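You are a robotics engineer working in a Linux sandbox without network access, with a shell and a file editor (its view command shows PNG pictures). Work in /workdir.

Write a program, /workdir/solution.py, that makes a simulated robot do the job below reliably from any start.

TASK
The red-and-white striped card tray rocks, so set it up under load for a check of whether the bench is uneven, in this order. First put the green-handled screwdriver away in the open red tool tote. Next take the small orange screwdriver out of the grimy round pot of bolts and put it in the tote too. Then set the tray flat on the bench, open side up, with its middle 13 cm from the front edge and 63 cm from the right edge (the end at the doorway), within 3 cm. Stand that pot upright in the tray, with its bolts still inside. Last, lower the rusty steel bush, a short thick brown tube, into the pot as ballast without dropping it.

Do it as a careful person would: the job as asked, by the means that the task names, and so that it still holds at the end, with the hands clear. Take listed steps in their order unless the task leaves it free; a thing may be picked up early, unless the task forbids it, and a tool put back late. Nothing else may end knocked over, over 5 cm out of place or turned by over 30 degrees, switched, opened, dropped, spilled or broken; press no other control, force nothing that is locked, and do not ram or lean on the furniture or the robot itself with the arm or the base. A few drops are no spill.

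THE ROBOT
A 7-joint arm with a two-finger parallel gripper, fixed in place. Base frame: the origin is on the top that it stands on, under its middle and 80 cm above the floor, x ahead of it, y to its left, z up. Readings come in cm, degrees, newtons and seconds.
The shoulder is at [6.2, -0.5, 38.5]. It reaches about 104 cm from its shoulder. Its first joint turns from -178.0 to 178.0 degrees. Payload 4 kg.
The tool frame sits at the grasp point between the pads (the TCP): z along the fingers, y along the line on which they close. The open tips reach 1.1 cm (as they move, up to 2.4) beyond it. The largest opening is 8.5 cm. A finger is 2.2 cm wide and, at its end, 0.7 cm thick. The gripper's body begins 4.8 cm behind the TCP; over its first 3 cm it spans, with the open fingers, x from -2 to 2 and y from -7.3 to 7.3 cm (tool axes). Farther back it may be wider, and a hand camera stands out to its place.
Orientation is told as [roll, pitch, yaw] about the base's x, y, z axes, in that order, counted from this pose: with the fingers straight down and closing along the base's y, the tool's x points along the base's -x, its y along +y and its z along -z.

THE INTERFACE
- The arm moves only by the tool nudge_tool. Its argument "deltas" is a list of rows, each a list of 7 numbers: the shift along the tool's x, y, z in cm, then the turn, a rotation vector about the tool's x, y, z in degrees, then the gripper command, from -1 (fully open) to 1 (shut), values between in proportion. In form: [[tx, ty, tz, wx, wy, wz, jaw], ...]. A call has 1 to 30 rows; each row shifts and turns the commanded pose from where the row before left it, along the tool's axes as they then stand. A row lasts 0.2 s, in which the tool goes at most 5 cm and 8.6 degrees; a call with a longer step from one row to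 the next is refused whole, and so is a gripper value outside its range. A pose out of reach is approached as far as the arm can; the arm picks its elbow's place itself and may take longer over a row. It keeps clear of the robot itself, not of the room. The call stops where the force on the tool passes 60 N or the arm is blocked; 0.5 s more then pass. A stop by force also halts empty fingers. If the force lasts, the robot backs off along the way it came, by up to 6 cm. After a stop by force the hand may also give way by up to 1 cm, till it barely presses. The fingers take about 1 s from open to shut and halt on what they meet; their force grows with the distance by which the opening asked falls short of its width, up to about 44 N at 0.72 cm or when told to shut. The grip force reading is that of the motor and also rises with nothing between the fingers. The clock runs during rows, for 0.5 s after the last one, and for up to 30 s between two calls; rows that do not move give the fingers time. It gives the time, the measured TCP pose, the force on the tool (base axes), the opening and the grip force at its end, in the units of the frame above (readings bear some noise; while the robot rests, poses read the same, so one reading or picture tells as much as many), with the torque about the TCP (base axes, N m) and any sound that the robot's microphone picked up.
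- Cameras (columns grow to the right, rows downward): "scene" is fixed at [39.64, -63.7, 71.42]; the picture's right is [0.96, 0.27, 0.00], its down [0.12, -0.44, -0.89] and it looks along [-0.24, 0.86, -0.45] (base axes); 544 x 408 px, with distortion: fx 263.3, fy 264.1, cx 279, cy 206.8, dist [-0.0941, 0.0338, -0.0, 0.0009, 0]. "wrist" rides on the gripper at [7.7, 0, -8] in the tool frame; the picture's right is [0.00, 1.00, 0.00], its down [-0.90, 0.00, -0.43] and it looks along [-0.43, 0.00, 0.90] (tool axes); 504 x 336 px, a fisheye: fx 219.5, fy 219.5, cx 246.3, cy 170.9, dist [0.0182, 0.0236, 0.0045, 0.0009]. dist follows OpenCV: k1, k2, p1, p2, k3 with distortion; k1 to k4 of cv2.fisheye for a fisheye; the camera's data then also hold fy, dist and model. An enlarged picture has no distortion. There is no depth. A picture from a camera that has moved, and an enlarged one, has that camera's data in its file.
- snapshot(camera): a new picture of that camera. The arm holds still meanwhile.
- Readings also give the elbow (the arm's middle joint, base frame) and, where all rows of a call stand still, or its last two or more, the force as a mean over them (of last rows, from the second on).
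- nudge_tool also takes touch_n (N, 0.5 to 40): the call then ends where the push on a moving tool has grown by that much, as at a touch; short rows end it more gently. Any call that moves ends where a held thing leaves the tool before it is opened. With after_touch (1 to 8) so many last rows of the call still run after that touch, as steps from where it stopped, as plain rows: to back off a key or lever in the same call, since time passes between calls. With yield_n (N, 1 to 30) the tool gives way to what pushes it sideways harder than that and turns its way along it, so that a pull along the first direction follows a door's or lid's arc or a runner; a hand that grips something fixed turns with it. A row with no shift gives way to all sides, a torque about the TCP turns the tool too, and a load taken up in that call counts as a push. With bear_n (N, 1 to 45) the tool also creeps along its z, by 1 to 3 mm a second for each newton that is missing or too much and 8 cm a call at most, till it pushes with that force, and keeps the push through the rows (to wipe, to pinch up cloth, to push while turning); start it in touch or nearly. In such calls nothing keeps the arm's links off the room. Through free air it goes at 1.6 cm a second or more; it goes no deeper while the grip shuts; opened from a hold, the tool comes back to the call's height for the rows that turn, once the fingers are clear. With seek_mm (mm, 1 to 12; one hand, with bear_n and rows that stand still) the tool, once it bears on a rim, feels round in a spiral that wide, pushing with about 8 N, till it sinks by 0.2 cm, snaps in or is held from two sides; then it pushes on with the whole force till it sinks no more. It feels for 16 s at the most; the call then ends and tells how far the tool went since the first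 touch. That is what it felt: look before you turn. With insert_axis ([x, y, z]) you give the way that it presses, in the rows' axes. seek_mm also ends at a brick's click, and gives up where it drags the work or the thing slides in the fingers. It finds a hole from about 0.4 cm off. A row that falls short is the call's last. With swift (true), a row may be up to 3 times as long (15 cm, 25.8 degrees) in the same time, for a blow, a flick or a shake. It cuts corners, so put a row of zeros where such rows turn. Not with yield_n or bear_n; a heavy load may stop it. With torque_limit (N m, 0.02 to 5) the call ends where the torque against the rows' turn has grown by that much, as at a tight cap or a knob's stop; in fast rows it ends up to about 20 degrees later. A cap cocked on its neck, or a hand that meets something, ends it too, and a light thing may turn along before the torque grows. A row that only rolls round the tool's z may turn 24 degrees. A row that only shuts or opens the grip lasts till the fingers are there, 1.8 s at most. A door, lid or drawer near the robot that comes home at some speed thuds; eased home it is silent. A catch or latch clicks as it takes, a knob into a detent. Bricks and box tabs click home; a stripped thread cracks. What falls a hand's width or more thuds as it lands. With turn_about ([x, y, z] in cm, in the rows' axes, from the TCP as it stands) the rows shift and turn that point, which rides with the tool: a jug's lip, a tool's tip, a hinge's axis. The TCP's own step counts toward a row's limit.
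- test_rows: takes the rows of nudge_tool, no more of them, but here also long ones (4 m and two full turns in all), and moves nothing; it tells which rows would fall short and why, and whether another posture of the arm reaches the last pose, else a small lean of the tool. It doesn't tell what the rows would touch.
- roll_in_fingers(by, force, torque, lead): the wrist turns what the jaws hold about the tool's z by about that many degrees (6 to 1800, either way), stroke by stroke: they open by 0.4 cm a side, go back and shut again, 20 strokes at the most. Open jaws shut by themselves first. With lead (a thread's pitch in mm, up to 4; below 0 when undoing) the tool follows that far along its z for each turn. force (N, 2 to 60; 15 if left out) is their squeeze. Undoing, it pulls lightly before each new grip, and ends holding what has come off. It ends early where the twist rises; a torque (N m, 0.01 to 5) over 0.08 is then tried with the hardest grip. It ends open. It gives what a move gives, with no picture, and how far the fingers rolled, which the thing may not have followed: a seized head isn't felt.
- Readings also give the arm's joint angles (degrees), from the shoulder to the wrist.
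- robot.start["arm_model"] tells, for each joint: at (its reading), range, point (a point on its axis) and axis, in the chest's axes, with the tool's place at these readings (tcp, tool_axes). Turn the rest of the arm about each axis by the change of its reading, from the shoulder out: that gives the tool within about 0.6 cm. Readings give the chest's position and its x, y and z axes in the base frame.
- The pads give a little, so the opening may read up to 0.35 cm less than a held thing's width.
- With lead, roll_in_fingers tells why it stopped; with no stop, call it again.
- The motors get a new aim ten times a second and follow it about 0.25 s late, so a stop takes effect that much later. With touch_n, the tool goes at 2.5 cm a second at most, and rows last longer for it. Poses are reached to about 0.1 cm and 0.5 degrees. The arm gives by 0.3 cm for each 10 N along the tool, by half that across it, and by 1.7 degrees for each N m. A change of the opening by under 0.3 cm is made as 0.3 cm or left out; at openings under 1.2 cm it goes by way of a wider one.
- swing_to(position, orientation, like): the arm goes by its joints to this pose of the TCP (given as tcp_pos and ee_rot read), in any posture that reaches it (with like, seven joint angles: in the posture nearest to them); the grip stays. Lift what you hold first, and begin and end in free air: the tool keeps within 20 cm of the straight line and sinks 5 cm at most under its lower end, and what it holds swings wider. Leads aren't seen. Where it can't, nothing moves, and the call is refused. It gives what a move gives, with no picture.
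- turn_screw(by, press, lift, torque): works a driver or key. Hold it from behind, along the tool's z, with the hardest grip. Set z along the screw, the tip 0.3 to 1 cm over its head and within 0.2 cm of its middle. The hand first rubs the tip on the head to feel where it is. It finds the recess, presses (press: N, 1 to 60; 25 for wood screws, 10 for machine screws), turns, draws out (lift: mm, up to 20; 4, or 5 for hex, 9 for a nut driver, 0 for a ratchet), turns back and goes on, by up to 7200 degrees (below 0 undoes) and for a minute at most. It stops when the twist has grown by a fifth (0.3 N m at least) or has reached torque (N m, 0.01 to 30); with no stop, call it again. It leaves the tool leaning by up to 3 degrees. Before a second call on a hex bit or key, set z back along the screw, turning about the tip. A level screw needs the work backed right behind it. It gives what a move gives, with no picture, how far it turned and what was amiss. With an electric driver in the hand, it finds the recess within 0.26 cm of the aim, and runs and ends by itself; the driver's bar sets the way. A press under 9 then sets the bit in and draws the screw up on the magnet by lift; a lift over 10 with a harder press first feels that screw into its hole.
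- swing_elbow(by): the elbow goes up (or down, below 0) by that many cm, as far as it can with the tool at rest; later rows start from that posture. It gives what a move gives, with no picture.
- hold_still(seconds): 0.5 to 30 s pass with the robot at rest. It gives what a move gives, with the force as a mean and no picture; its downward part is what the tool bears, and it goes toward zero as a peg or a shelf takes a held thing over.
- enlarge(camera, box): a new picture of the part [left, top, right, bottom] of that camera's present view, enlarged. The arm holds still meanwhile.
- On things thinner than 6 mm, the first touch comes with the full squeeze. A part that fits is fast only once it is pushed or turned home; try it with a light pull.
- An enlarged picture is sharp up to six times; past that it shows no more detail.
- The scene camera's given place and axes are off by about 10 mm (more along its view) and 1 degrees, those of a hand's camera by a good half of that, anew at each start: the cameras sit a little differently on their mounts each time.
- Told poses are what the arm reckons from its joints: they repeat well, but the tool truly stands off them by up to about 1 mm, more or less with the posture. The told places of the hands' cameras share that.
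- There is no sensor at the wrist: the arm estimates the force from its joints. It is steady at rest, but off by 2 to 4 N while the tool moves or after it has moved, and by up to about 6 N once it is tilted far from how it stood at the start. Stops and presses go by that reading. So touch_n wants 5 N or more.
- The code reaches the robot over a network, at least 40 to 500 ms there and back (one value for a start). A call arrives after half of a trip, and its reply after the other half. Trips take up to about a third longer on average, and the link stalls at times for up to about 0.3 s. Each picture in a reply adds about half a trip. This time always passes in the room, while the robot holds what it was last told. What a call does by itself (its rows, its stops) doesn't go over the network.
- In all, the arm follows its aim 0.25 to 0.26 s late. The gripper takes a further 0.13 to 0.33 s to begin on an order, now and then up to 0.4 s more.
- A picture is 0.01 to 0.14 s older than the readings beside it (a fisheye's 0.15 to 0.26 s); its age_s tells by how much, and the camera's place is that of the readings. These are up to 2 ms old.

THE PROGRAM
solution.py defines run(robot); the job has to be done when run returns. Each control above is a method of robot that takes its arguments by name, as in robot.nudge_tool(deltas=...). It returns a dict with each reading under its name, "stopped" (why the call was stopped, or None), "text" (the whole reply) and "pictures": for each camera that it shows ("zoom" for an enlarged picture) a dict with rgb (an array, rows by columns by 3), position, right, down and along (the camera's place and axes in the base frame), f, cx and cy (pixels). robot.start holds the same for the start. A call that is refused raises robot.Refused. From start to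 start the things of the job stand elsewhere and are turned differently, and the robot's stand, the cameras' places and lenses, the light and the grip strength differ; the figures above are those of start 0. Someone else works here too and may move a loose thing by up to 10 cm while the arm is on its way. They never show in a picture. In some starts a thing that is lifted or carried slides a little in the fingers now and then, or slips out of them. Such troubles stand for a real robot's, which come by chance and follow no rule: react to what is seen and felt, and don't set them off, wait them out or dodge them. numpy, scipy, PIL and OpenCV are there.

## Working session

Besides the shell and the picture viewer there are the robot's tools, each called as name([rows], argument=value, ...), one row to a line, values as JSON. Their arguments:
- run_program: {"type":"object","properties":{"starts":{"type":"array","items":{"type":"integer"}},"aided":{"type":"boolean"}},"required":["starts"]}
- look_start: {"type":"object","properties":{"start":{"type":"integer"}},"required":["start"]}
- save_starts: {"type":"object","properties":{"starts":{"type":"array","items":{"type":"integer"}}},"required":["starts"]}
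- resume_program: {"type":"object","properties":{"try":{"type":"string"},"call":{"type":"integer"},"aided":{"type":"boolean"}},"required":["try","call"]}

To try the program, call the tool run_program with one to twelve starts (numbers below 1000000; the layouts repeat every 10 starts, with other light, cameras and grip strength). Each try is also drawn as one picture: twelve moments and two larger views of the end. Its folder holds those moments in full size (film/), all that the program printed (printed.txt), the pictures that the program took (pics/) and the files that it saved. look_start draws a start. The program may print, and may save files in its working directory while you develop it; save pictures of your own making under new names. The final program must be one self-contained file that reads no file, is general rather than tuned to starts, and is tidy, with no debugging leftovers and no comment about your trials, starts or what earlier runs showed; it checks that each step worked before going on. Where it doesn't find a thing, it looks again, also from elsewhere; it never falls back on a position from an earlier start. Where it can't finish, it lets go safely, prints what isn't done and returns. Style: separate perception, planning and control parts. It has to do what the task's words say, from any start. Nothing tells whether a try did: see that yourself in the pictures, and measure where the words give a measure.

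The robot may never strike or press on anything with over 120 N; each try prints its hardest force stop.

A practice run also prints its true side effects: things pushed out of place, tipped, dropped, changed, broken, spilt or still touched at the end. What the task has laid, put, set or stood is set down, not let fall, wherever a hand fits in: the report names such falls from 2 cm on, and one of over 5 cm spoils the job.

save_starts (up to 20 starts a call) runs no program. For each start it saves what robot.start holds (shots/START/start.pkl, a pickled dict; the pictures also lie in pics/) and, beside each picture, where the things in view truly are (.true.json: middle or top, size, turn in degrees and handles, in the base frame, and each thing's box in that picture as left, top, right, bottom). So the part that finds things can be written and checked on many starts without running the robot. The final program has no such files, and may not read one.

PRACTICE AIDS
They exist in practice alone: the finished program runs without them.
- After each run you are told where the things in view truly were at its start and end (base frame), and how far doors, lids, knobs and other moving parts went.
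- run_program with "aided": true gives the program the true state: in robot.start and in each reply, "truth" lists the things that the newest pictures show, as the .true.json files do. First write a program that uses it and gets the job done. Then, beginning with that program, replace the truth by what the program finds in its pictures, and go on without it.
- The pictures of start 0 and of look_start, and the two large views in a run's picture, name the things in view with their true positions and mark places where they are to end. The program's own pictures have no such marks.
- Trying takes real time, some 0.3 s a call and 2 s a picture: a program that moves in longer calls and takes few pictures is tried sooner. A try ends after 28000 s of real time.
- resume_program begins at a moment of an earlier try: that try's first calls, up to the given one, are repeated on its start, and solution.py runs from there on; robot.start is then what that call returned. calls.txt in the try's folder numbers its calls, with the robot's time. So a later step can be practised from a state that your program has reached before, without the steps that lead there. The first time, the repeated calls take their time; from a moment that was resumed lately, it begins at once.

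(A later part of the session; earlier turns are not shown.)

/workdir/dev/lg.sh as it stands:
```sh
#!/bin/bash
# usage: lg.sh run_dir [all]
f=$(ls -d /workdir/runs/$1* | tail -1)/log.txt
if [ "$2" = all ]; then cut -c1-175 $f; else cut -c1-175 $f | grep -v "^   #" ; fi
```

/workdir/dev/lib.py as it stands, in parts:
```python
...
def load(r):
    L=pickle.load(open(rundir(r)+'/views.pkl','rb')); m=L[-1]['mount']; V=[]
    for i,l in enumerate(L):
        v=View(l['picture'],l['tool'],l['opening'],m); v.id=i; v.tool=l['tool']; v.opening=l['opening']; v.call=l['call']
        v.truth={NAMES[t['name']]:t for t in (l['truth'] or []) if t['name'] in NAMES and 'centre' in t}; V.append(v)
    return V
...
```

run_program(starts=[10,22,17,18], aided=true)

```text
start 10: the program ran to its end; ended at 608 s after 306 calls; force stops 0; side effects: none; picture: runs/010_start10/film.png
truly, at the start (base frame, cm): green screwdriver middle [15.9, 23.0, 2.5], turned 135.0 degrees; open red tool tote middle [64.5, 65.8, 9.0], turned 53.0 degrees; small orange screwdriver middle [45.3, 38.2, 3.1], turned 60.0 degrees; striped card tray middle [23.0, 15.9, 1.1], turned 135.0 degrees; bench front strip top [32.5, 33.9, 0.0], turned 45.0 degrees; grimy bolt pot middle [45.3, 38.2, 3.3], turned 45.0 degrees; striped card tray top [23.0, 15.9, 0.2], turned 135.0 degrees; rusty steel bush middle [20.6, 32.7, 3.3], turned 156.0 degrees
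truly, at the end (base frame, cm): green screwdriver middle [63.8, 64.9, 1.5], turned 115.0 degrees; open red tool tote middle [64.5, 65.8, 9.0], turned 53.0 degrees; small orange screwdriver middle [57.5, 59.2, 0.9], turned 70.0 degrees; striped card tray middle [31.8, 33.8, 1.0], turned 135.0 degrees; bench front strip top [32.5, 33.9, 0.0], turned 45.0 degrees; grimy bolt pot middle [31.9, 33.5, 3.7], turned 45.0 degrees; striped card tray top [31.8, 33.8, 0.2], turned 135.0 degrees; rusty steel bush middle [32.2, 33.7, 5.1], turned 157.0 degrees; dark bolt middle [30.7, 32.4, 1.5], turned 49.0 degrees; dark bolt middle [30.5, 34.8, 1.5], turned 41.0 degrees; dark bolt middle [32.4, 31.4, 1.5], turned 45.0 degrees; thread tape spool middle [31.5, 59.0, 1.3], turned 55.0 degrees; floral cloth middle [0.3, 45.3, 0.4], its own corners [[-1.3, 17.6, 0.1], [26.9, 48.1, 0.1], [2.6, 72.3, 0.1], [-26.3, 41.2, 0.1]], 84% lying open; black knurled idle screw middle [30.0, 66.3, 11.2], turned -57.0 degrees; black-lidded gas reducer middle [23.7, 70.7, 5.8], turned -57.0 degrees; teal solenoid coil middle [39.3, 67.0, 2.5], turned 10.0 degrees
Setback: there is no room to grasp the pot of bolts
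The job is done.

start 22: the program ran to its end; ended at 510 s after 276 calls; force stops 0; side effects: pot bolt tipped; picture: runs/010_start22/film.png
truly, at the start (base frame, cm): green screwdriver middle [14.3, 25.7, 2.5], turned 135.0 degrees; open red tool tote middle [61.5, 62.9, 9.0], turned 45.0 degrees; small orange screwdriver middle [45.4, 38.2, 3.1], turned 60.0 degrees; striped card tray middle [21.4, 18.6, 1.1], turned 135.0 degrees; bench front strip top [32.5, 33.9, 0.0], turned 45.0 degrees; grimy bolt pot middle [45.3, 38.2, 3.3], turned 45.0 degrees; striped card tray top [21.4, 18.6, 0.2], turned 135.0 degrees; rusty steel bush middle [31.7, 47.5, 3.3], turned -135.0 degrees
truly, at the end (base frame, cm): open red tool tote middle [61.5, 62.9, 9.0], turned 45.0 degrees; striped card tray middle [32.2, 33.7, 1.0], turned 135.0 degrees; grimy bolt pot middle [32.0, 34.2, 3.7], turned 48.0 degrees; rusty steel bush middle [32.6, 35.2, 4.6], turned -131.0 degrees; dark bolt middle [30.1, 35.4, 1.5], turned 46.0 degrees; dark bolt middle [30.8, 32.7, 1.5], turned 52.0 degrees; dark bolt middle [33.3, 31.8, 1.5], turned 42.0 degrees; thread tape spool middle [31.5, 59.0, 1.3], turned 55.0 degrees; black-lidded gas reducer middle [23.7, 70.7, 5.8], turned -57.0 degrees; teal solenoid coil middle [39.4, 67.0, 2.5], turned 10.0 degrees; floral cloth middle [0.3, 45.3, 0.4], its own corners [[-1.2, 17.6, 0.1], [26.9, 48.1, 0.1], [2.6, 72.3, 0.1], [-26.3, 41.2, 0.1]], 84% lying open
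The job is done.

start 17: the program ran to its end; ended at 671 s after 312 calls; force stops 0; side effects: none; picture: runs/010_start17/film.png
truly, at the start (base frame, cm): green screwdriver middle [16.2, 23.8, 2.5], turned 135.0 degrees; open red tool tote middle [61.5, 62.9, 9.0], turned 45.0 degrees; small orange screwdriver middle [45.4, 38.2, 3.1], turned 60.0 degrees; striped card tray middle [23.3, 16.8, 1.1], turned 135.0 degrees; bench front strip top [32.5, 33.9, 0.0], turned 45.0 degrees; grimy bolt pot middle [45.3, 38.2, 3.3], turned 45.0 degrees; striped card tray top [23.3, 16.8, 0.2], turned 135.0 degrees; rusty steel bush middle [32.0, 34.9, 3.3], turned 87.0 degrees
truly, at the end (base frame, cm): green screwdriver middle [60.2, 61.5, 1.5], turned 109.0 degrees; open red tool tote middle [61.5, 62.9, 9.0], turned 45.0 degrees; small orange screwdriver middle [54.4, 57.6, 0.9], turned 62.0 degrees; striped card tray middle [32.1, 33.5, 1.0], turned 135.0 degrees; bench front strip top [32.5, 33.9, 0.0], turned 45.0 degrees; grimy bolt pot middle [32.4, 33.4, 3.7], turned 47.0 degrees; striped card tray top [32.1, 33.5, 0.2], turned 135.0 degrees; rusty steel bush middle [33.5, 34.0, 4.6], turned 84.0 degrees; dark bolt middle [33.0, 31.1, 1.5], turned 44.0 degrees; dark bolt middle [31.3, 32.3, 1.5], turned 50.0 degrees; dark bolt middle [29.8, 35.4, 1.5], turned 62.0 degrees; thread tape spool middle [31.5, 59.0, 1.3], turned 55.0 degrees; floral cloth middle [0.3, 45.3, 0.4], its own corners [[-1.2, 17.6, 0.1], [26.9, 48.1, 0.1], [2.6, 72.3, 0.1], [-26.3, 41.2, 0.1]], 84% lying open; black knurled idle screw middle [30.0, 66.3, 11.2], turned -57.0 degrees
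The job is done.

start 18: the program ran to its end; ended at 549 s after 294 calls; force stops 0; side effects: none; picture: runs/010_start18/film.png
truly, at the start (base frame, cm): green screwdriver middle [30.5, 8.9, 2.5], turned 90.0 degrees; open red tool tote middle [83.0, 1.0, 9.0], turned 0.0 degrees; small orange screwdriver middle [54.1, -5.0, 3.1], turned 15.0 degrees; striped card tray middle [30.5, -1.1, 1.1], turned 90.0 degrees; bench front strip top [42.0, 1.0, 0.0], turned 0.0 degrees; grimy bolt pot middle [54.0, -5.0, 3.3], turned 0.0 degrees; striped card tray top [30.5, -1.1, 0.2], turned 90.0 degrees; rusty steel bush middle [48.5, 3.7, 3.3], turned 3.0 degrees
truly, at the end (base frame, cm): green screwdriver middle [81.3, 1.1, 1.5], turned 64.0 degrees; open red tool tote middle [83.0, 1.0, 9.0], turned 0.0 degrees; small orange screwdriver middle [74.2, 1.5, 0.9], turned 5.0 degrees; striped card tray middle [42.5, 1.2, 1.0], turned 89.0 degrees; grimy bolt pot middle [42.7, 1.4, 3.7], turned 1.0 degrees; rusty steel bush middle [42.4, 0.0, 4.7], turned 40.0 degrees; dark bolt middle [41.7, -1.1, 1.5], turned -3.0 degrees; dark bolt middle [41.0, 1.8, 1.5], turned 2.0 degrees; dark bolt middle [42.5, 3.7, 1.5], turned 6.0 degrees; thread tape spool middle [59.0, 19.5, 1.3], turned 10.0 degrees; black knurled idle screw middle [63.0, 25.7, 11.2], turned -102.0 degrees; floral cloth middle [27.2, 31.8, 0.4], its own corners [[6.6, 13.4, 0.1], [48.0, 14.9, 0.1], [48.0, 49.3, 0.1], [5.6, 47.7, 0.1]], 84% lying open; teal solenoid coil middle [70.2, 19.5, 2.5], turned -35.0 degrees; black-lidded gas reducer middle [61.7, 33.3, 5.8], turned -102.0 degrees
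The job is done.
```

```bash
cd /workdir; cat > dev/bolts.py <<'EOF'
import sys,pickle,glob
for r in sys.argv[1:]:
    d=sorted(glob.glob(f'/workdir/runs/{r}*'))[-1]; L=pickle.load(open(d+'/views.pkl','rb')); last=None; print(d)
    for i,l in enumerate(L):
        T=l['truth'] or []; pot=[t for t in T if t['name']=='grimy bolt pot']
        B=[t for t in T if t['name']=='dark bolt']
        if not pot or not B: continue
        p=pot[0]['centre']; s=sorted((t.get('id',''),[round(a-b,1) for a,b in zip(t['centre'],p)],t['yaw'],t['tilt']) for t in B)
        if s!=last: print(i,l['call'],'pot tilt',pot[0]['tilt'],[x[1:] for x in s])
        last=s
EOF
python3 dev/bolts.py 010_start22 010_start17 | cut -c1-170; python3 - <<'EOF'
import pickle
L=pickle.load(open('/workdir/runs/010_start22/views.pkl','rb'))
print([t for t in L[-1]['truth'] if 'bolt' in t['name'] or 'bush' in t['name']])
EOF
```

```text
/workdir/runs/010_start22
1 7 pot tilt 0 [([-1.2, 1.2, -2.1], 42.0, 1), ([-1.1, -1.1, -2.1], 49.0, 1), ([0.5, -2.1, -2.1], 45.0, 1)]
4 16 pot tilt 0 [([-1.2, 1.2, -2.1], 42.0, 1)]
5 20 pot tilt 0 [([0.5, -2.1, -2.1], 45.0, 1)]
9 68 pot tilt 0 [([-1.2, 1.2, -2.1], 42.0, 1), ([0.5, -2.1, -2.1], 45.0, 1)]
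10 85 pot tilt 0 [([0.5, -2.1, -2.1], 45.0, 1)]
12 91 pot tilt 0 [([-1.2, 1.2, -2.1], 42.0, 1), ([-1.1, -1.1, -2.1], 49.0, 1), ([0.5, -2.1, -2.1], 45.0, 1)]
15 119 pot tilt 0 [([-1.2, 1.2, -2.1], 42.0, 1), ([-1.1, -1.1, -2.1], 49.0, 1)]
16 136 pot tilt 0 [([-1.2, 1.2, -2.1], 42.0, 1), ([0.4, -2.1, -2.1], 45.0, 1)]
17 139 pot tilt 0 [([0.4, -2.1, -2.1], 45.0, 1)]
20 148 pot tilt 0 [([-1.2, 1.2, -2.1], 42.0, 1), ([-1.1, -1.1, -2.1], 49.0, 1), ([0.4, -2.1, -2.1], 45.0, 1)]
22 154 pot tilt 0 [([-1.2, 1.2, -2.1], 42.0, 1), ([0.4, -2.1, -2.1], 45.0, 1)]
23 157 pot tilt 0 [([-1.2, 1.2, -2.1], 42.0, 1), ([-1.1, -1.1, -2.1], 49.0, 1), ([0.4, -2.1, -2.1], 45.0, 1)]
24 162 pot tilt 0 [([0.4, -2.1, -2.1], 45.0, 1)]
25 169 pot tilt 0 [([-1.2, 1.2, -2.1], 42.0, 1), ([-1.1, -1.1, -2.1], 49.0, 1), ([0.4, -2.1, -2.1], 45.0, 1)]
30 204 pot tilt 3 [([-1.1, 1.3, -2.2], 42.0, 2), ([-1.0, -1.0, -2.2], 49.0, 2), ([0.5, -2.1, -2.1], 45.0, 2)]
31 208 pot tilt 3 [([-1.1, 1.3, -2.2], 42.0, 2), ([-1.0, -1.1, -2.2], 49.0, 2), ([0.5, -2.1, -2.1], 45.0, 2)]
32 214 pot tilt 1 [([-1.2, 1.2, -2.2], 42.0, 1), ([-1.1, -1.1, -2.1], 49.0, 2), ([0.5, -2.1, -2.1], 45.0, 1)]
34 229 pot tilt 0 [([-1.2, -1.0, -2.2], 49.0, 0), ([-1.2, 1.3, -2.2], 42.0, 0), ([0.4, -2.1, -2.2], 45.0, 0)]
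36 238 pot tilt 0 [([0.4, -2.1, -2.2], 45.0, 0)]
38 252 pot tilt 0 [([-1.2, 1.3, -2.2], 42.0, 0), ([0.4, -2.1, -2.2], 45.0, 0)]
39 259 pot tilt 0 [([-1.2, -1.0, -2.2], 49.0, 0), ([-1.2, 1.3, -2.2], 42.0, 0), ([0.4, -2.1, -2.2], 45.0, 0)]
41 272 pot tilt 0 [([-1.9, 1.2, -2.2], 46.0, 1), ([-1.2, -1.5, -2.2], 52.0, 1), ([1.3, -2.4, -2.2], 42.0, 60)]
/workdir/runs/010_start17
1 6 pot tilt 0 [([-1.2, 1.2, -2.1], 42.0, 1), ([-1.1, -1.1, -2.1], 49.0, 1), ([0.5, -2.1, -2.1], 45.0, 1)]
5 19 pot tilt 0 [([-1.2, 1.2, -2.1], 42.0, 1), ([-1.1, -1.1, -2.1], 49.0, 1)]
6 23 pot tilt 0 [([-1.2, 1.2, -2.1], 42.0, 1), ([-1.1, -1.1, -2.1], 49.0, 1), ([0.5, -2.1, -2.1], 45.0, 1)]
16 116 pot tilt 0 [([-1.2, 1.2, -2.1], 42.0, 1), ([-1.1, -1.1, -2.1], 49.0, 1)]
17 133 pot tilt 0 [([-1.2, 1.2, -2.1], 42.0, 1), ([-1.1, -1.1, -2.1], 49.0, 1), ([0.4, -2.1, -2.1], 45.0, 1)]
18 136 pot tilt 0 [([-1.2, 1.2, -2.1], 42.0, 1), ([-1.1, -1.1, -2.1], 49.0, 1)]
19 139 pot tilt 0 [([-1.2, 1.2, -2.1], 42.0, 1), ([-1.1, -1.1, -2.1], 49.0, 1), ([0.4, -2.1, -2.1], 45.0, 1)]
40 245 pot tilt 3 [([-1.0, -1.1, -2.2], 49.0, 3), ([-1.0, 1.2, -2.2], 42.0, 3), ([0.6, -2.1, -2.1], 45.0, 3)]
41 249 pot tilt 3 [([-1.0, -1.0, -2.3], 49.0, 3), ([-1.0, 1.3, -2.3], 42.0, 3), ([0.6, -2.0, -2.2], 45.0, 3)]
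42 254 pot tilt 2 [([-1.2, 1.2, -2.1], 42.0, 2), ([-1.1, -1.1, -2.1], 49.0, 2), ([0.5, -2.1, -2.1], 45.0, 2)]
44 268 pot tilt 0 [([-1.2, 1.3, -2.2], 43.0, 0), ([-1.1, -1.1, -2.2], 50.0, 0), ([0.5, -2.1, -2.2], 46.0, 0)]
51 308 pot tilt 0 [([-2.6, 2.0, -2.2], 62.0, 1), ([-1.1, -1.1, -2.2], 50.0, 1), ([0.6, -2.3, -2.2], 44.0, 1)]
[{'name': 'grimy bolt pot', 'centre': [32.0, 34.2, 3.7], 'size': [10.2, 10.2, 6.6], 'yaw': 48.0, 'tilt': 0, 'foot_top_z': [0.4, 7.0]}, {'name': 'rusty steel bush', 'centre': [32.6, 35.2, 4.6], 'size': [4.2, 4.2, 6.6], 'yaw': -131.0, 'tilt': 30, 'foot_top_z': [0.4, 8.8]}, {'name': 'dark bolt', 'centre': [30.1, 35.4, 1.5], 'size': [3.9, 1.7, 1.5], 'yaw': 46.0, 'tilt': 1, 'foot_top_z': [0.8, 2.3]}, {'name': 'dark bolt', 'centre': [30.8, 32.7, 1.5], 'size': [3.9, 1.7, 1.5], 'yaw': 52.0, 'tilt': 1, 'foot_top_z': [0.8, 2.3]}, {'name': 'dark bolt', 'centre': [33.3, 31.8, 1.5], 'size': [3.9, 1.7, 1.5], 'yaw': 42.0, 'tilt': 60, 'foot_top_z': [0.2, 2.7]}]
```

```bash
cd /workdir; dev/lg.sh 010_start22 all | awk '/^STAND_POT/{f=1} f' | cut -c1-165 | head -90
```

```text
STAND_POT ()
 grasp (pot of bolts) -> (Grasp([50.23 38.27  6.25] z[ 0.  0. -1.] x[ 0. -1.  0.] c0.0), F([32.38 34.01  0.4 ] z[0. 0. 1.])) 0.4s
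TAKE_HOLD (pot of bolts, Grasp([50.23 38.27  6.25] z[ 0.  0. -1.] x[ 0. -1.  0.] c0.0))
   #192 nudge 14  t388.5 p[50.17, 38.32, 15.2] r[0.0, 0.3, 90.1] F[-1.3, -0.5, 0.4] w8.52/0.1 q [55, -26, 73, -154, -58, 32]  
   #193 swing 0  t390.2 p[50.22, 38.4, 15.29] r[-0.1, 0.2, 90.2] F[-0.7, -1.8, 0.8] w8.52/0.1 q [52, -5, 74, -175, -55, 46]  
   #194 nudge 2  t392.1 p[50.22, 38.35, 15.23] r[0.0, 0.3, 90.2] F[-0.3, -2.6, 1.2] w2.36/0.0 q [52, -5, 74, -175, -55, 46]  
   #195 nudge 9 10 t394.5 p[50.17, 38.23, 10.68] r[-0.2, -0.1, 90.2] F[-1.5, -1.4, 0.7] w2.36/0.0 q [58, -19, 75, -159, -51, 35]  
 find_again pot of bolts v[29] [45.27 38.26  0.23  0.    0.    0.  ] e0.85 c1.00 s0.77 ERR [-0.03  0.06  0.23] tyaw 45.0 ttilt 0/0 0.2s
 glance (pot of bolts) -> 0.09 0.2s
   #198 nudge 9 10 t398.5 p[50.28, 38.3, 6.18] r[0.0, 0.0, 89.7] F[-0.3, -0.9, 1.0] w2.36/0.1 q [63, -24, 75, -150, -48, 29]  
   #199 nudge 2  t400.4 p[50.21, 38.31, 6.32] r[0.9, 0.0, 89.7] F[-3.2, -3.4, 3.9] w0.28/38.5 q [63, -25, 74, -151, -50, 30]  
      truth in hand [0.13 4.61 3.04] at [45.7, 38.1, 4.4] tilt 3
   #200 nudge 3  t401.6 p[50.31, 38.21, 7.44] r[0.0, 0.0, 89.8] F[-0.3, -1.7, -0.3] w0.28/38.6 q [62, -25, 75, -151, -50, 29]  
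CARRY (F([32.38 34.01  0.4 ] z[0. 0. 1.]))
   #201 nudge 2  t402.8 p[50.26, 38.2, 9.56] r[0.1, 0.0, 89.8] F[-2.7, -1.0, -1.0] w0.28/38.9 q [60, -26, 75, -151, -52, 29]  
 find_in_hand pot of bolts v[30] [45.49 38.41  2.95 -0.25 -2.57  1.02] e0.74 c1.00 s0.53 ERR [-0.36  0.25 -0.16] tyaw 45.0 ttilt 3/3 0.2s
 in_hand (pot of bolts) -> F([-0.2   4.77  6.58] z[ 0.02  0.04 -1.  ]) 0.3s
   #205 nudge 1  t406.4 p[50.29, 38.26, 10.42] r[0.1, 0.0, 89.8] F[-0.6, -0.6, -1.9] w0.28/39.0 q [59, -26, 74, -151, -53, 30]  
 find_in_hand pot of bolts v[31] [45.51 38.48  3.84 -0.24 -2.44  0.88] e0.72 c1.00 s0.54 ERR [-0.33  0.23 -0.17] tyaw 45.0 ttilt 3/3 0.2s
 in_hand (pot of bolts) -> F([-0.2   4.78  6.57] z[ 0.02  0.04 -1.  ]) 0.2s
   #209 nudge 5  t410.8 p[44.24, 36.15, 10.27] r[1.2, 0.5, 89.7] F[-1.3, -1.5, -0.5] w0.28/38.4 q [54, -25, 88, -152, -46, 25]  
   #210 swing 0  t412.6 p[44.27, 36.18, 10.27] r[1.2, 0.6, 89.7] F[-0.6, -0.8, -0.3] w0.28/38.6 q [52, -9, 88, -170, -43, 39]  
   #211 nudge 5  t414.3 p[37.4, 33.96, 10.01] r[2.7, 1.1, 90.2] F[0.8, -1.6, -1.5] w0.28/38.4 q [49, -20, 100, -157, -38, 24]  
 find_in_hand pot of bolts v[32] [32.35 34.    3.62  0.15  0.33 -0.02] e0.78 c1.00 s0.53 ERR [-0.33  0.2  -0.18] tyaw 45.0 ttilt 1/0 0.2s
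 in_hand (pot of bolts) -> F([-0.2   4.79  6.59] z[ 0.02  0.04 -1.  ]) 0.2s
 find_again card tray v[33] [ 32.43  34.12   0.   135.05   0.     0.  ] e0.73 c0.70 s0.43 ERR [ 0.03  0.22 -0.05] tyaw 135.0 ttilt 0/0 0.3s
 glance (card tray) -> 0.12 0.3s
   #217 nudge 5 10 t420.4 p[37.62, 34.07, 11.0] r[-4.6, -6.0, 90.4] F[-0.5, -1.3, -0.8] w0.28/38.8 q [44, -18, 111, -148, -22, 15]  
   #218 nudge 4 10 t421.9 p[37.53, 34.19, 9.03] r[-4.7, -6.0, 90.5] F[-0.4, 0.0, -0.5] w0.28/38.9 q [46, -16, 111, -147, -19, 13]  
   #219 nudge 4 10 t423.3 p[36.25, 32.71, 9.01] r[-4.7, -6.0, 90.5] F[0.2, -2.2, -0.9] w0.28/38.9 q [45, -14, 115, -146, -16, 11]  
   #220 nudge 5 10 t425.0 p[37.03, 33.59, 7.52] r[2.3, 0.9, 89.8] F[-1.6, -0.9, 1.5] w0.28/38.7 q [52, -22, 102, -150, -35, 18]  
   #221 nudge 9 6 t427.7 p[37.03, 33.64, 6.62] r[2.5, 1.1, 89.8] F[-0.9, -3.1, 2.6] w0.28/38.1 q [53, -22, 101, -150, -34, 18] stopped in row 9: the force on the too
 lower (F([31.94 33.62  0.4 ] z[0. 0. 1.])) -> -0.16 0.0s
LET_GO ()
   #223 nudge 2  t430.3 p[36.91, 33.59, 6.62] r[2.5, 1.0, 89.8] F[-0.6, -2.7, 1.1] w1.8/0.0 q [53, -22, 102, -150, -34, 17]  
   #224 nudge 19 15 t434.8 p[37.28, 33.72, 15.58] r[1.9, 1.2, 89.8] F[-0.3, -1.1, 0.3] w1.8/0.0 q [44, -28, 100, -154, -45, 21]  
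   #225 nudge 2  t436.9 p[37.27, 33.73, 15.55] r[1.9, 1.2, 89.8] F[-0.3, -1.3, 0.2] w8.52/0.1 q [44, -28, 100, -154, -45, 21]  
LOCATE (card tray)
   #226 nudge 12  t440.0 p[32.25, 42.21, 17.66] r[20.2, 8.7, 145.8] F[-0.2, -0.3, 2.4] w8.52/0.0 q [60, -37, 67, -146, -86, 61]  
   #227 swing 0  t441.7 p[32.22, 42.22, 17.67] r[20.1, 8.7, 145.7] F[-0.3, -0.7, 0.1] w8.52/0.1 q [55, -16, 68, -162, -80, 72]  
   #230 nudge 6  t445.0 p[25.33, 34.67, 18.0] r[-6.5, 15.0, 158.2] F[-0.1, -1.6, -0.3] w8.52/0.0 q [31, -18, 121, -132, -34, 43]  
 find_tray card tray v[34, 35] [ 32.22  33.85   0.   135.05   0.     0.  ] e0.64 c0.52 s1.00 ERR [ 0.02  0.15 -0.05] tyaw 135.0 ttilt 0/0 0.6s
 find_pot pot of bolts v[34, 35] [32.14 33.53  0.58  0.    0.    0.  ] e0.83 c0.99 s1.00 ERR [-0.06  0.13  0.18] tyaw 45.0 ttilt 0/0 0.4s
 find_standing_bush steel bush v[34, 35] [31.62 47.52  3.53  0.    0.    0.  ] e0.87 c0.71 s1.00 ERR [-0.08  0.02  0.23] tyaw -135.0 ttilt 0/0 0.2s
LOWER_BUSH ()
 grasp (steel bush) -> (Grasp([31.62 47.52  6.27] z[ 0.  0. -1.] x[1. 0. 0.] c0.0), F([32.14 33.53  4.28] z[0. 0. 1.])) 0.7s
TAKE_HOLD (steel bush, Grasp([31.62 47.52  6.27] z[ 0.  0. -1.] x[1. 0. 0.] c0.0))
   #233 nudge 6  t450.4 p[31.62, 47.55, 15.22] r[0.1, -0.1, 179.9] F[0.5, -2.7, 0.2] w8.52/0.1 q [55, -42, 84, -140, -57, 88]  
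   #234 swing 0  t452.2 p[31.61, 47.54, 15.27] r[0.0, 0.0, 179.9] F[-1.0, -2.8, 0.7] w8.52/0.0 q [48, -14, 85, -166, -49, 107]  
   #235 nudge 2  t453.7 p[31.61, 47.54, 15.27] r[0.0, 0.0, 179.9] F[-1.0, -2.4, 0.9] w6.44/0.1 q [48, -15, 85, -166, -49, 107]  
   #236 nudge 10 10 t456.4 p[31.6, 47.57, 10.74] r[0.1, 0.0, 179.9] F[-0.4, -1.8, 0.3] w6.44/0.0 q [54, -23, 86, -154, -46, 99]  
 find_again steel bush v[36] [31.71 47.59  3.53  0.    0.    0.  ] e0.84 c0.91 s1.00 ERR [0.01 0.09 0.23] tyaw -135.0 ttilt 0/0 0.2s
 glance (steel bush) -> 0.11 0.2s
   #239 nudge 10 10 t460.6 p[31.71, 47.56, 6.24] r[0.0, 0.0, 179.9] F[-1.7, -0.7, 0.5] w6.44/0.0 q [58, -21, 86, -153, -41, 98]  
   #240 nudge 2  t462.9 p[31.72, 47.59, 6.28] r[0.0, 0.0, 179.9] F[-1.1, -1.2, 1.3] w4.2/42.8 q [58, -21, 86, -153, -41, 98]  
      truth in hand [0.   0.11 2.98] at [31.7, 47.5, 4.5] tilt 0
   #241 nudge 3  t464.2 p[31.7, 47.61, 7.48] r[0.0, 0.0, 179.9] F[-1.8, -1.1, -2.7] w4.2/43.2 q [57, -21, 86, -153, -42, 98]  
CARRY (F([32.14 33.53  4.28] z[0. 0. 1.]))
   #242 nudge 3  t465.5 p[31.73, 47.55, 10.77] r[0.0, 0.0, 179.9] F[0.1, -0.8, -3.8] w4.2/43.3 q [54, -22, 86, -154, -46, 99]  
 find_in_hand steel bush v[37] [31.66 47.59  7.83 -0.1   0.29 -0.15] e0.89 c1.00 s0.74 ERR [-0.04  0.09  0.03] tyaw -135.0 ttilt 0/0 0.3s
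 in_hand (steel bush) -> F([-0.07 -0.02  2.93] z[ 0.01 -0.   -1.  ]) 0.3s
   #246 nudge 2  t469.3 p[31.79, 45.73, 10.78] r[-0.1, 0.0, 179.9] F[-0.7, -1.2, -2.6] w4.2/42.8 q [52, -23, 89, -154, -44, 99]  
   #247 swing 0  t470.5 p[31.76, 45.75, 10.76] r[0.0, 0.0, 179.9] F[-0.8, -0.5, -1.8] w4.2/43.2 q [51, -17, 89, -160, -42, 104]  
   #248 nudge 2  t471.6 p[31.84, 43.8, 10.81] r[-0.1, 0.0, 179.9] F[-1.4, -1.2, -4.2] w4.2/42.5 q [50, -19, 93, -157, -40, 102]  
   #249 nudge 3  t472.8 p[31.8, 43.87, 14.63] r[-0.1, 0.0, 179.9] F[-0.7, -0.9, -3.8] w4.2/43.3 q [47, -25, 92, -155, -46, 100]  
 find_in_hand steel bush v[38] [31.73 43.9  11.73 -0.1   0.29 -0.15] e0.84 c1.00 s0.75 ERR [-0.07  0.1   0.03] tyaw -135.0 ttilt 0/0 0.2s
 in_hand (steel bush) -> F([-0.07 -0.02  2.93] z[ 0.01 -0.   -1.  ]) 0.2s
   #253 nudge 4  t477.0 p[32.01, 39.14, 14.67] r[0.0, 0.0, 180.0] F[-1.1, -0.7, -2.5] w4.2/43.2 q [44, -25, 100, -154, -42, 101]  
   #254 swing 0  t478.1 p[31.99, 39.12, 14.67] r[0.1, -0.1, -179.7] F[-0.8, -4.0, -2.0] w4.2/43.3 q [43, -19, 100, -160, -40, 106]  
   #255 nudge 4  t479.6 p[32.13, 33.57, 14.73] r[0.0, 0.1, 179.8] F[-1.6, -2.7, -3.7] w4.2/43.6 q [40, -25, 109, -153, -36, 103]  
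   #256 swing 0  t480.9 p[32.1, 33.6, 14.69] r[0.1, 0.0, 179.9] F[-0.3, -1.4, -3.5] w4.2/43.0 q [39, -17, 109, -161, -35, 110]  
 find_in_hand steel bush v[39] [32.   33.62 11.72 -0.2   0.29 -0.25] e0.91 c0.99 s0.75 ERR [-0.1   0.12  0.02] tyaw -135.0 ttilt 0/0 0.2s
 in_hand (steel bush) -> F([-0.1  -0.03  2.96] z[ 0.01 -0.   -1.  ]) 0.2s
 find_again pot of bolts v[40] [32.18 33.51  0.58  0.    0.    0.  ] e0.87 c1.00 s0.66 ERR [-0.02  0.11  0.18] tyaw 45.0 ttilt 0/0 0.1s
 glance (pot of bolts) -> 0.04 0.1s
SET_DOWN (F([32.18 33.51  4.28] z[0. 0. 1.]))
   #262 nudge 1  t485.9 p[32.28, 33.42, 14.69] r[-0.5, 0.2, 179.8] F[0.8, -0.9, -3.0] w4.2/42.5 q [39, -18, 110, -161, -34, 110]  
   #263 nudge 10 10 t488.6 p[32.25, 33.45, 9.75] r[0.0, 0.5, -179.7] F[0.3, -1.1, -3.2] w4.2/43.3 q [45, -17, 111, -152, -28, 103]  
   #264 nudge 21 6 t491.8 p[32.38, 33.43, 8.51] r[0.0, 0.5, -179.8] F[0.6, -1.5, -0.7] w4.2/42.6 q [47, -17, 111, -151, -26, 102] stopped in row 13: the force on the
   #265 nudge 12 6 t493.3 p[32.31, 33.53, 8.39] r[-0.1, 0.0, -179.7] F[0.5, -1.7, -2.8] w4.2/42.9 q [47, -17, 111, -151, -26, 102] stopped in row 4: the force on the
 lower (F([32.18 33.51  4.28] z[0. 0. 1.])) -> 1.18 0.0s
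LET_GO ()
      truth rusty steel bush: [32.2, 33.5, 5.5] -> [32.6, 33.7, 5.1] yaw -131.0 tilt 14
   #267 nudge 2  t495.9 p[32.34, 33.45, 8.43] r[-0.2, 0.1, -179.8] F[-0.1, -0.4, 1.8] w5.76/0.3 q [47, -17, 111, -151, -26, 102]  
      truth grimy bolt pot: [32.1, 33.5, 3.7] -> [32.0, 34.2, 3.7] yaw 48.0 tilt 0
      truth rusty steel bush: [32.6, 33.7, 5.1] -> [32.6, 35.2, 4.6] yaw -131.0 tilt 30
   #268 nudge 18 15 t500.1 p[32.33, 33.47, 17.47] r[-0.2, 0.1, -179.8] F[-1.7, -0.2, 1.4] w5.76/0.2 q [37, -25, 108, -156, -40, 107]  
   #269 nudge 2  t501.6 p[32.33, 33.48, 17.44] r[-0.2, 0.1, -179.8] F[-1.8, -0.3, 1.3] w8.52/0.1 q [37, -25, 108, -156, -40, 107]  
LOCATE (card tray)
   #270 nudge 6  t503.6 p[25.0, 30.47, 17.77] r[-2.8, 18.3, -161.0] F[-0.2, -3.0, 1.1] w8.52/0.0 q [24, 8, 136, -120, -10, 73]  
```

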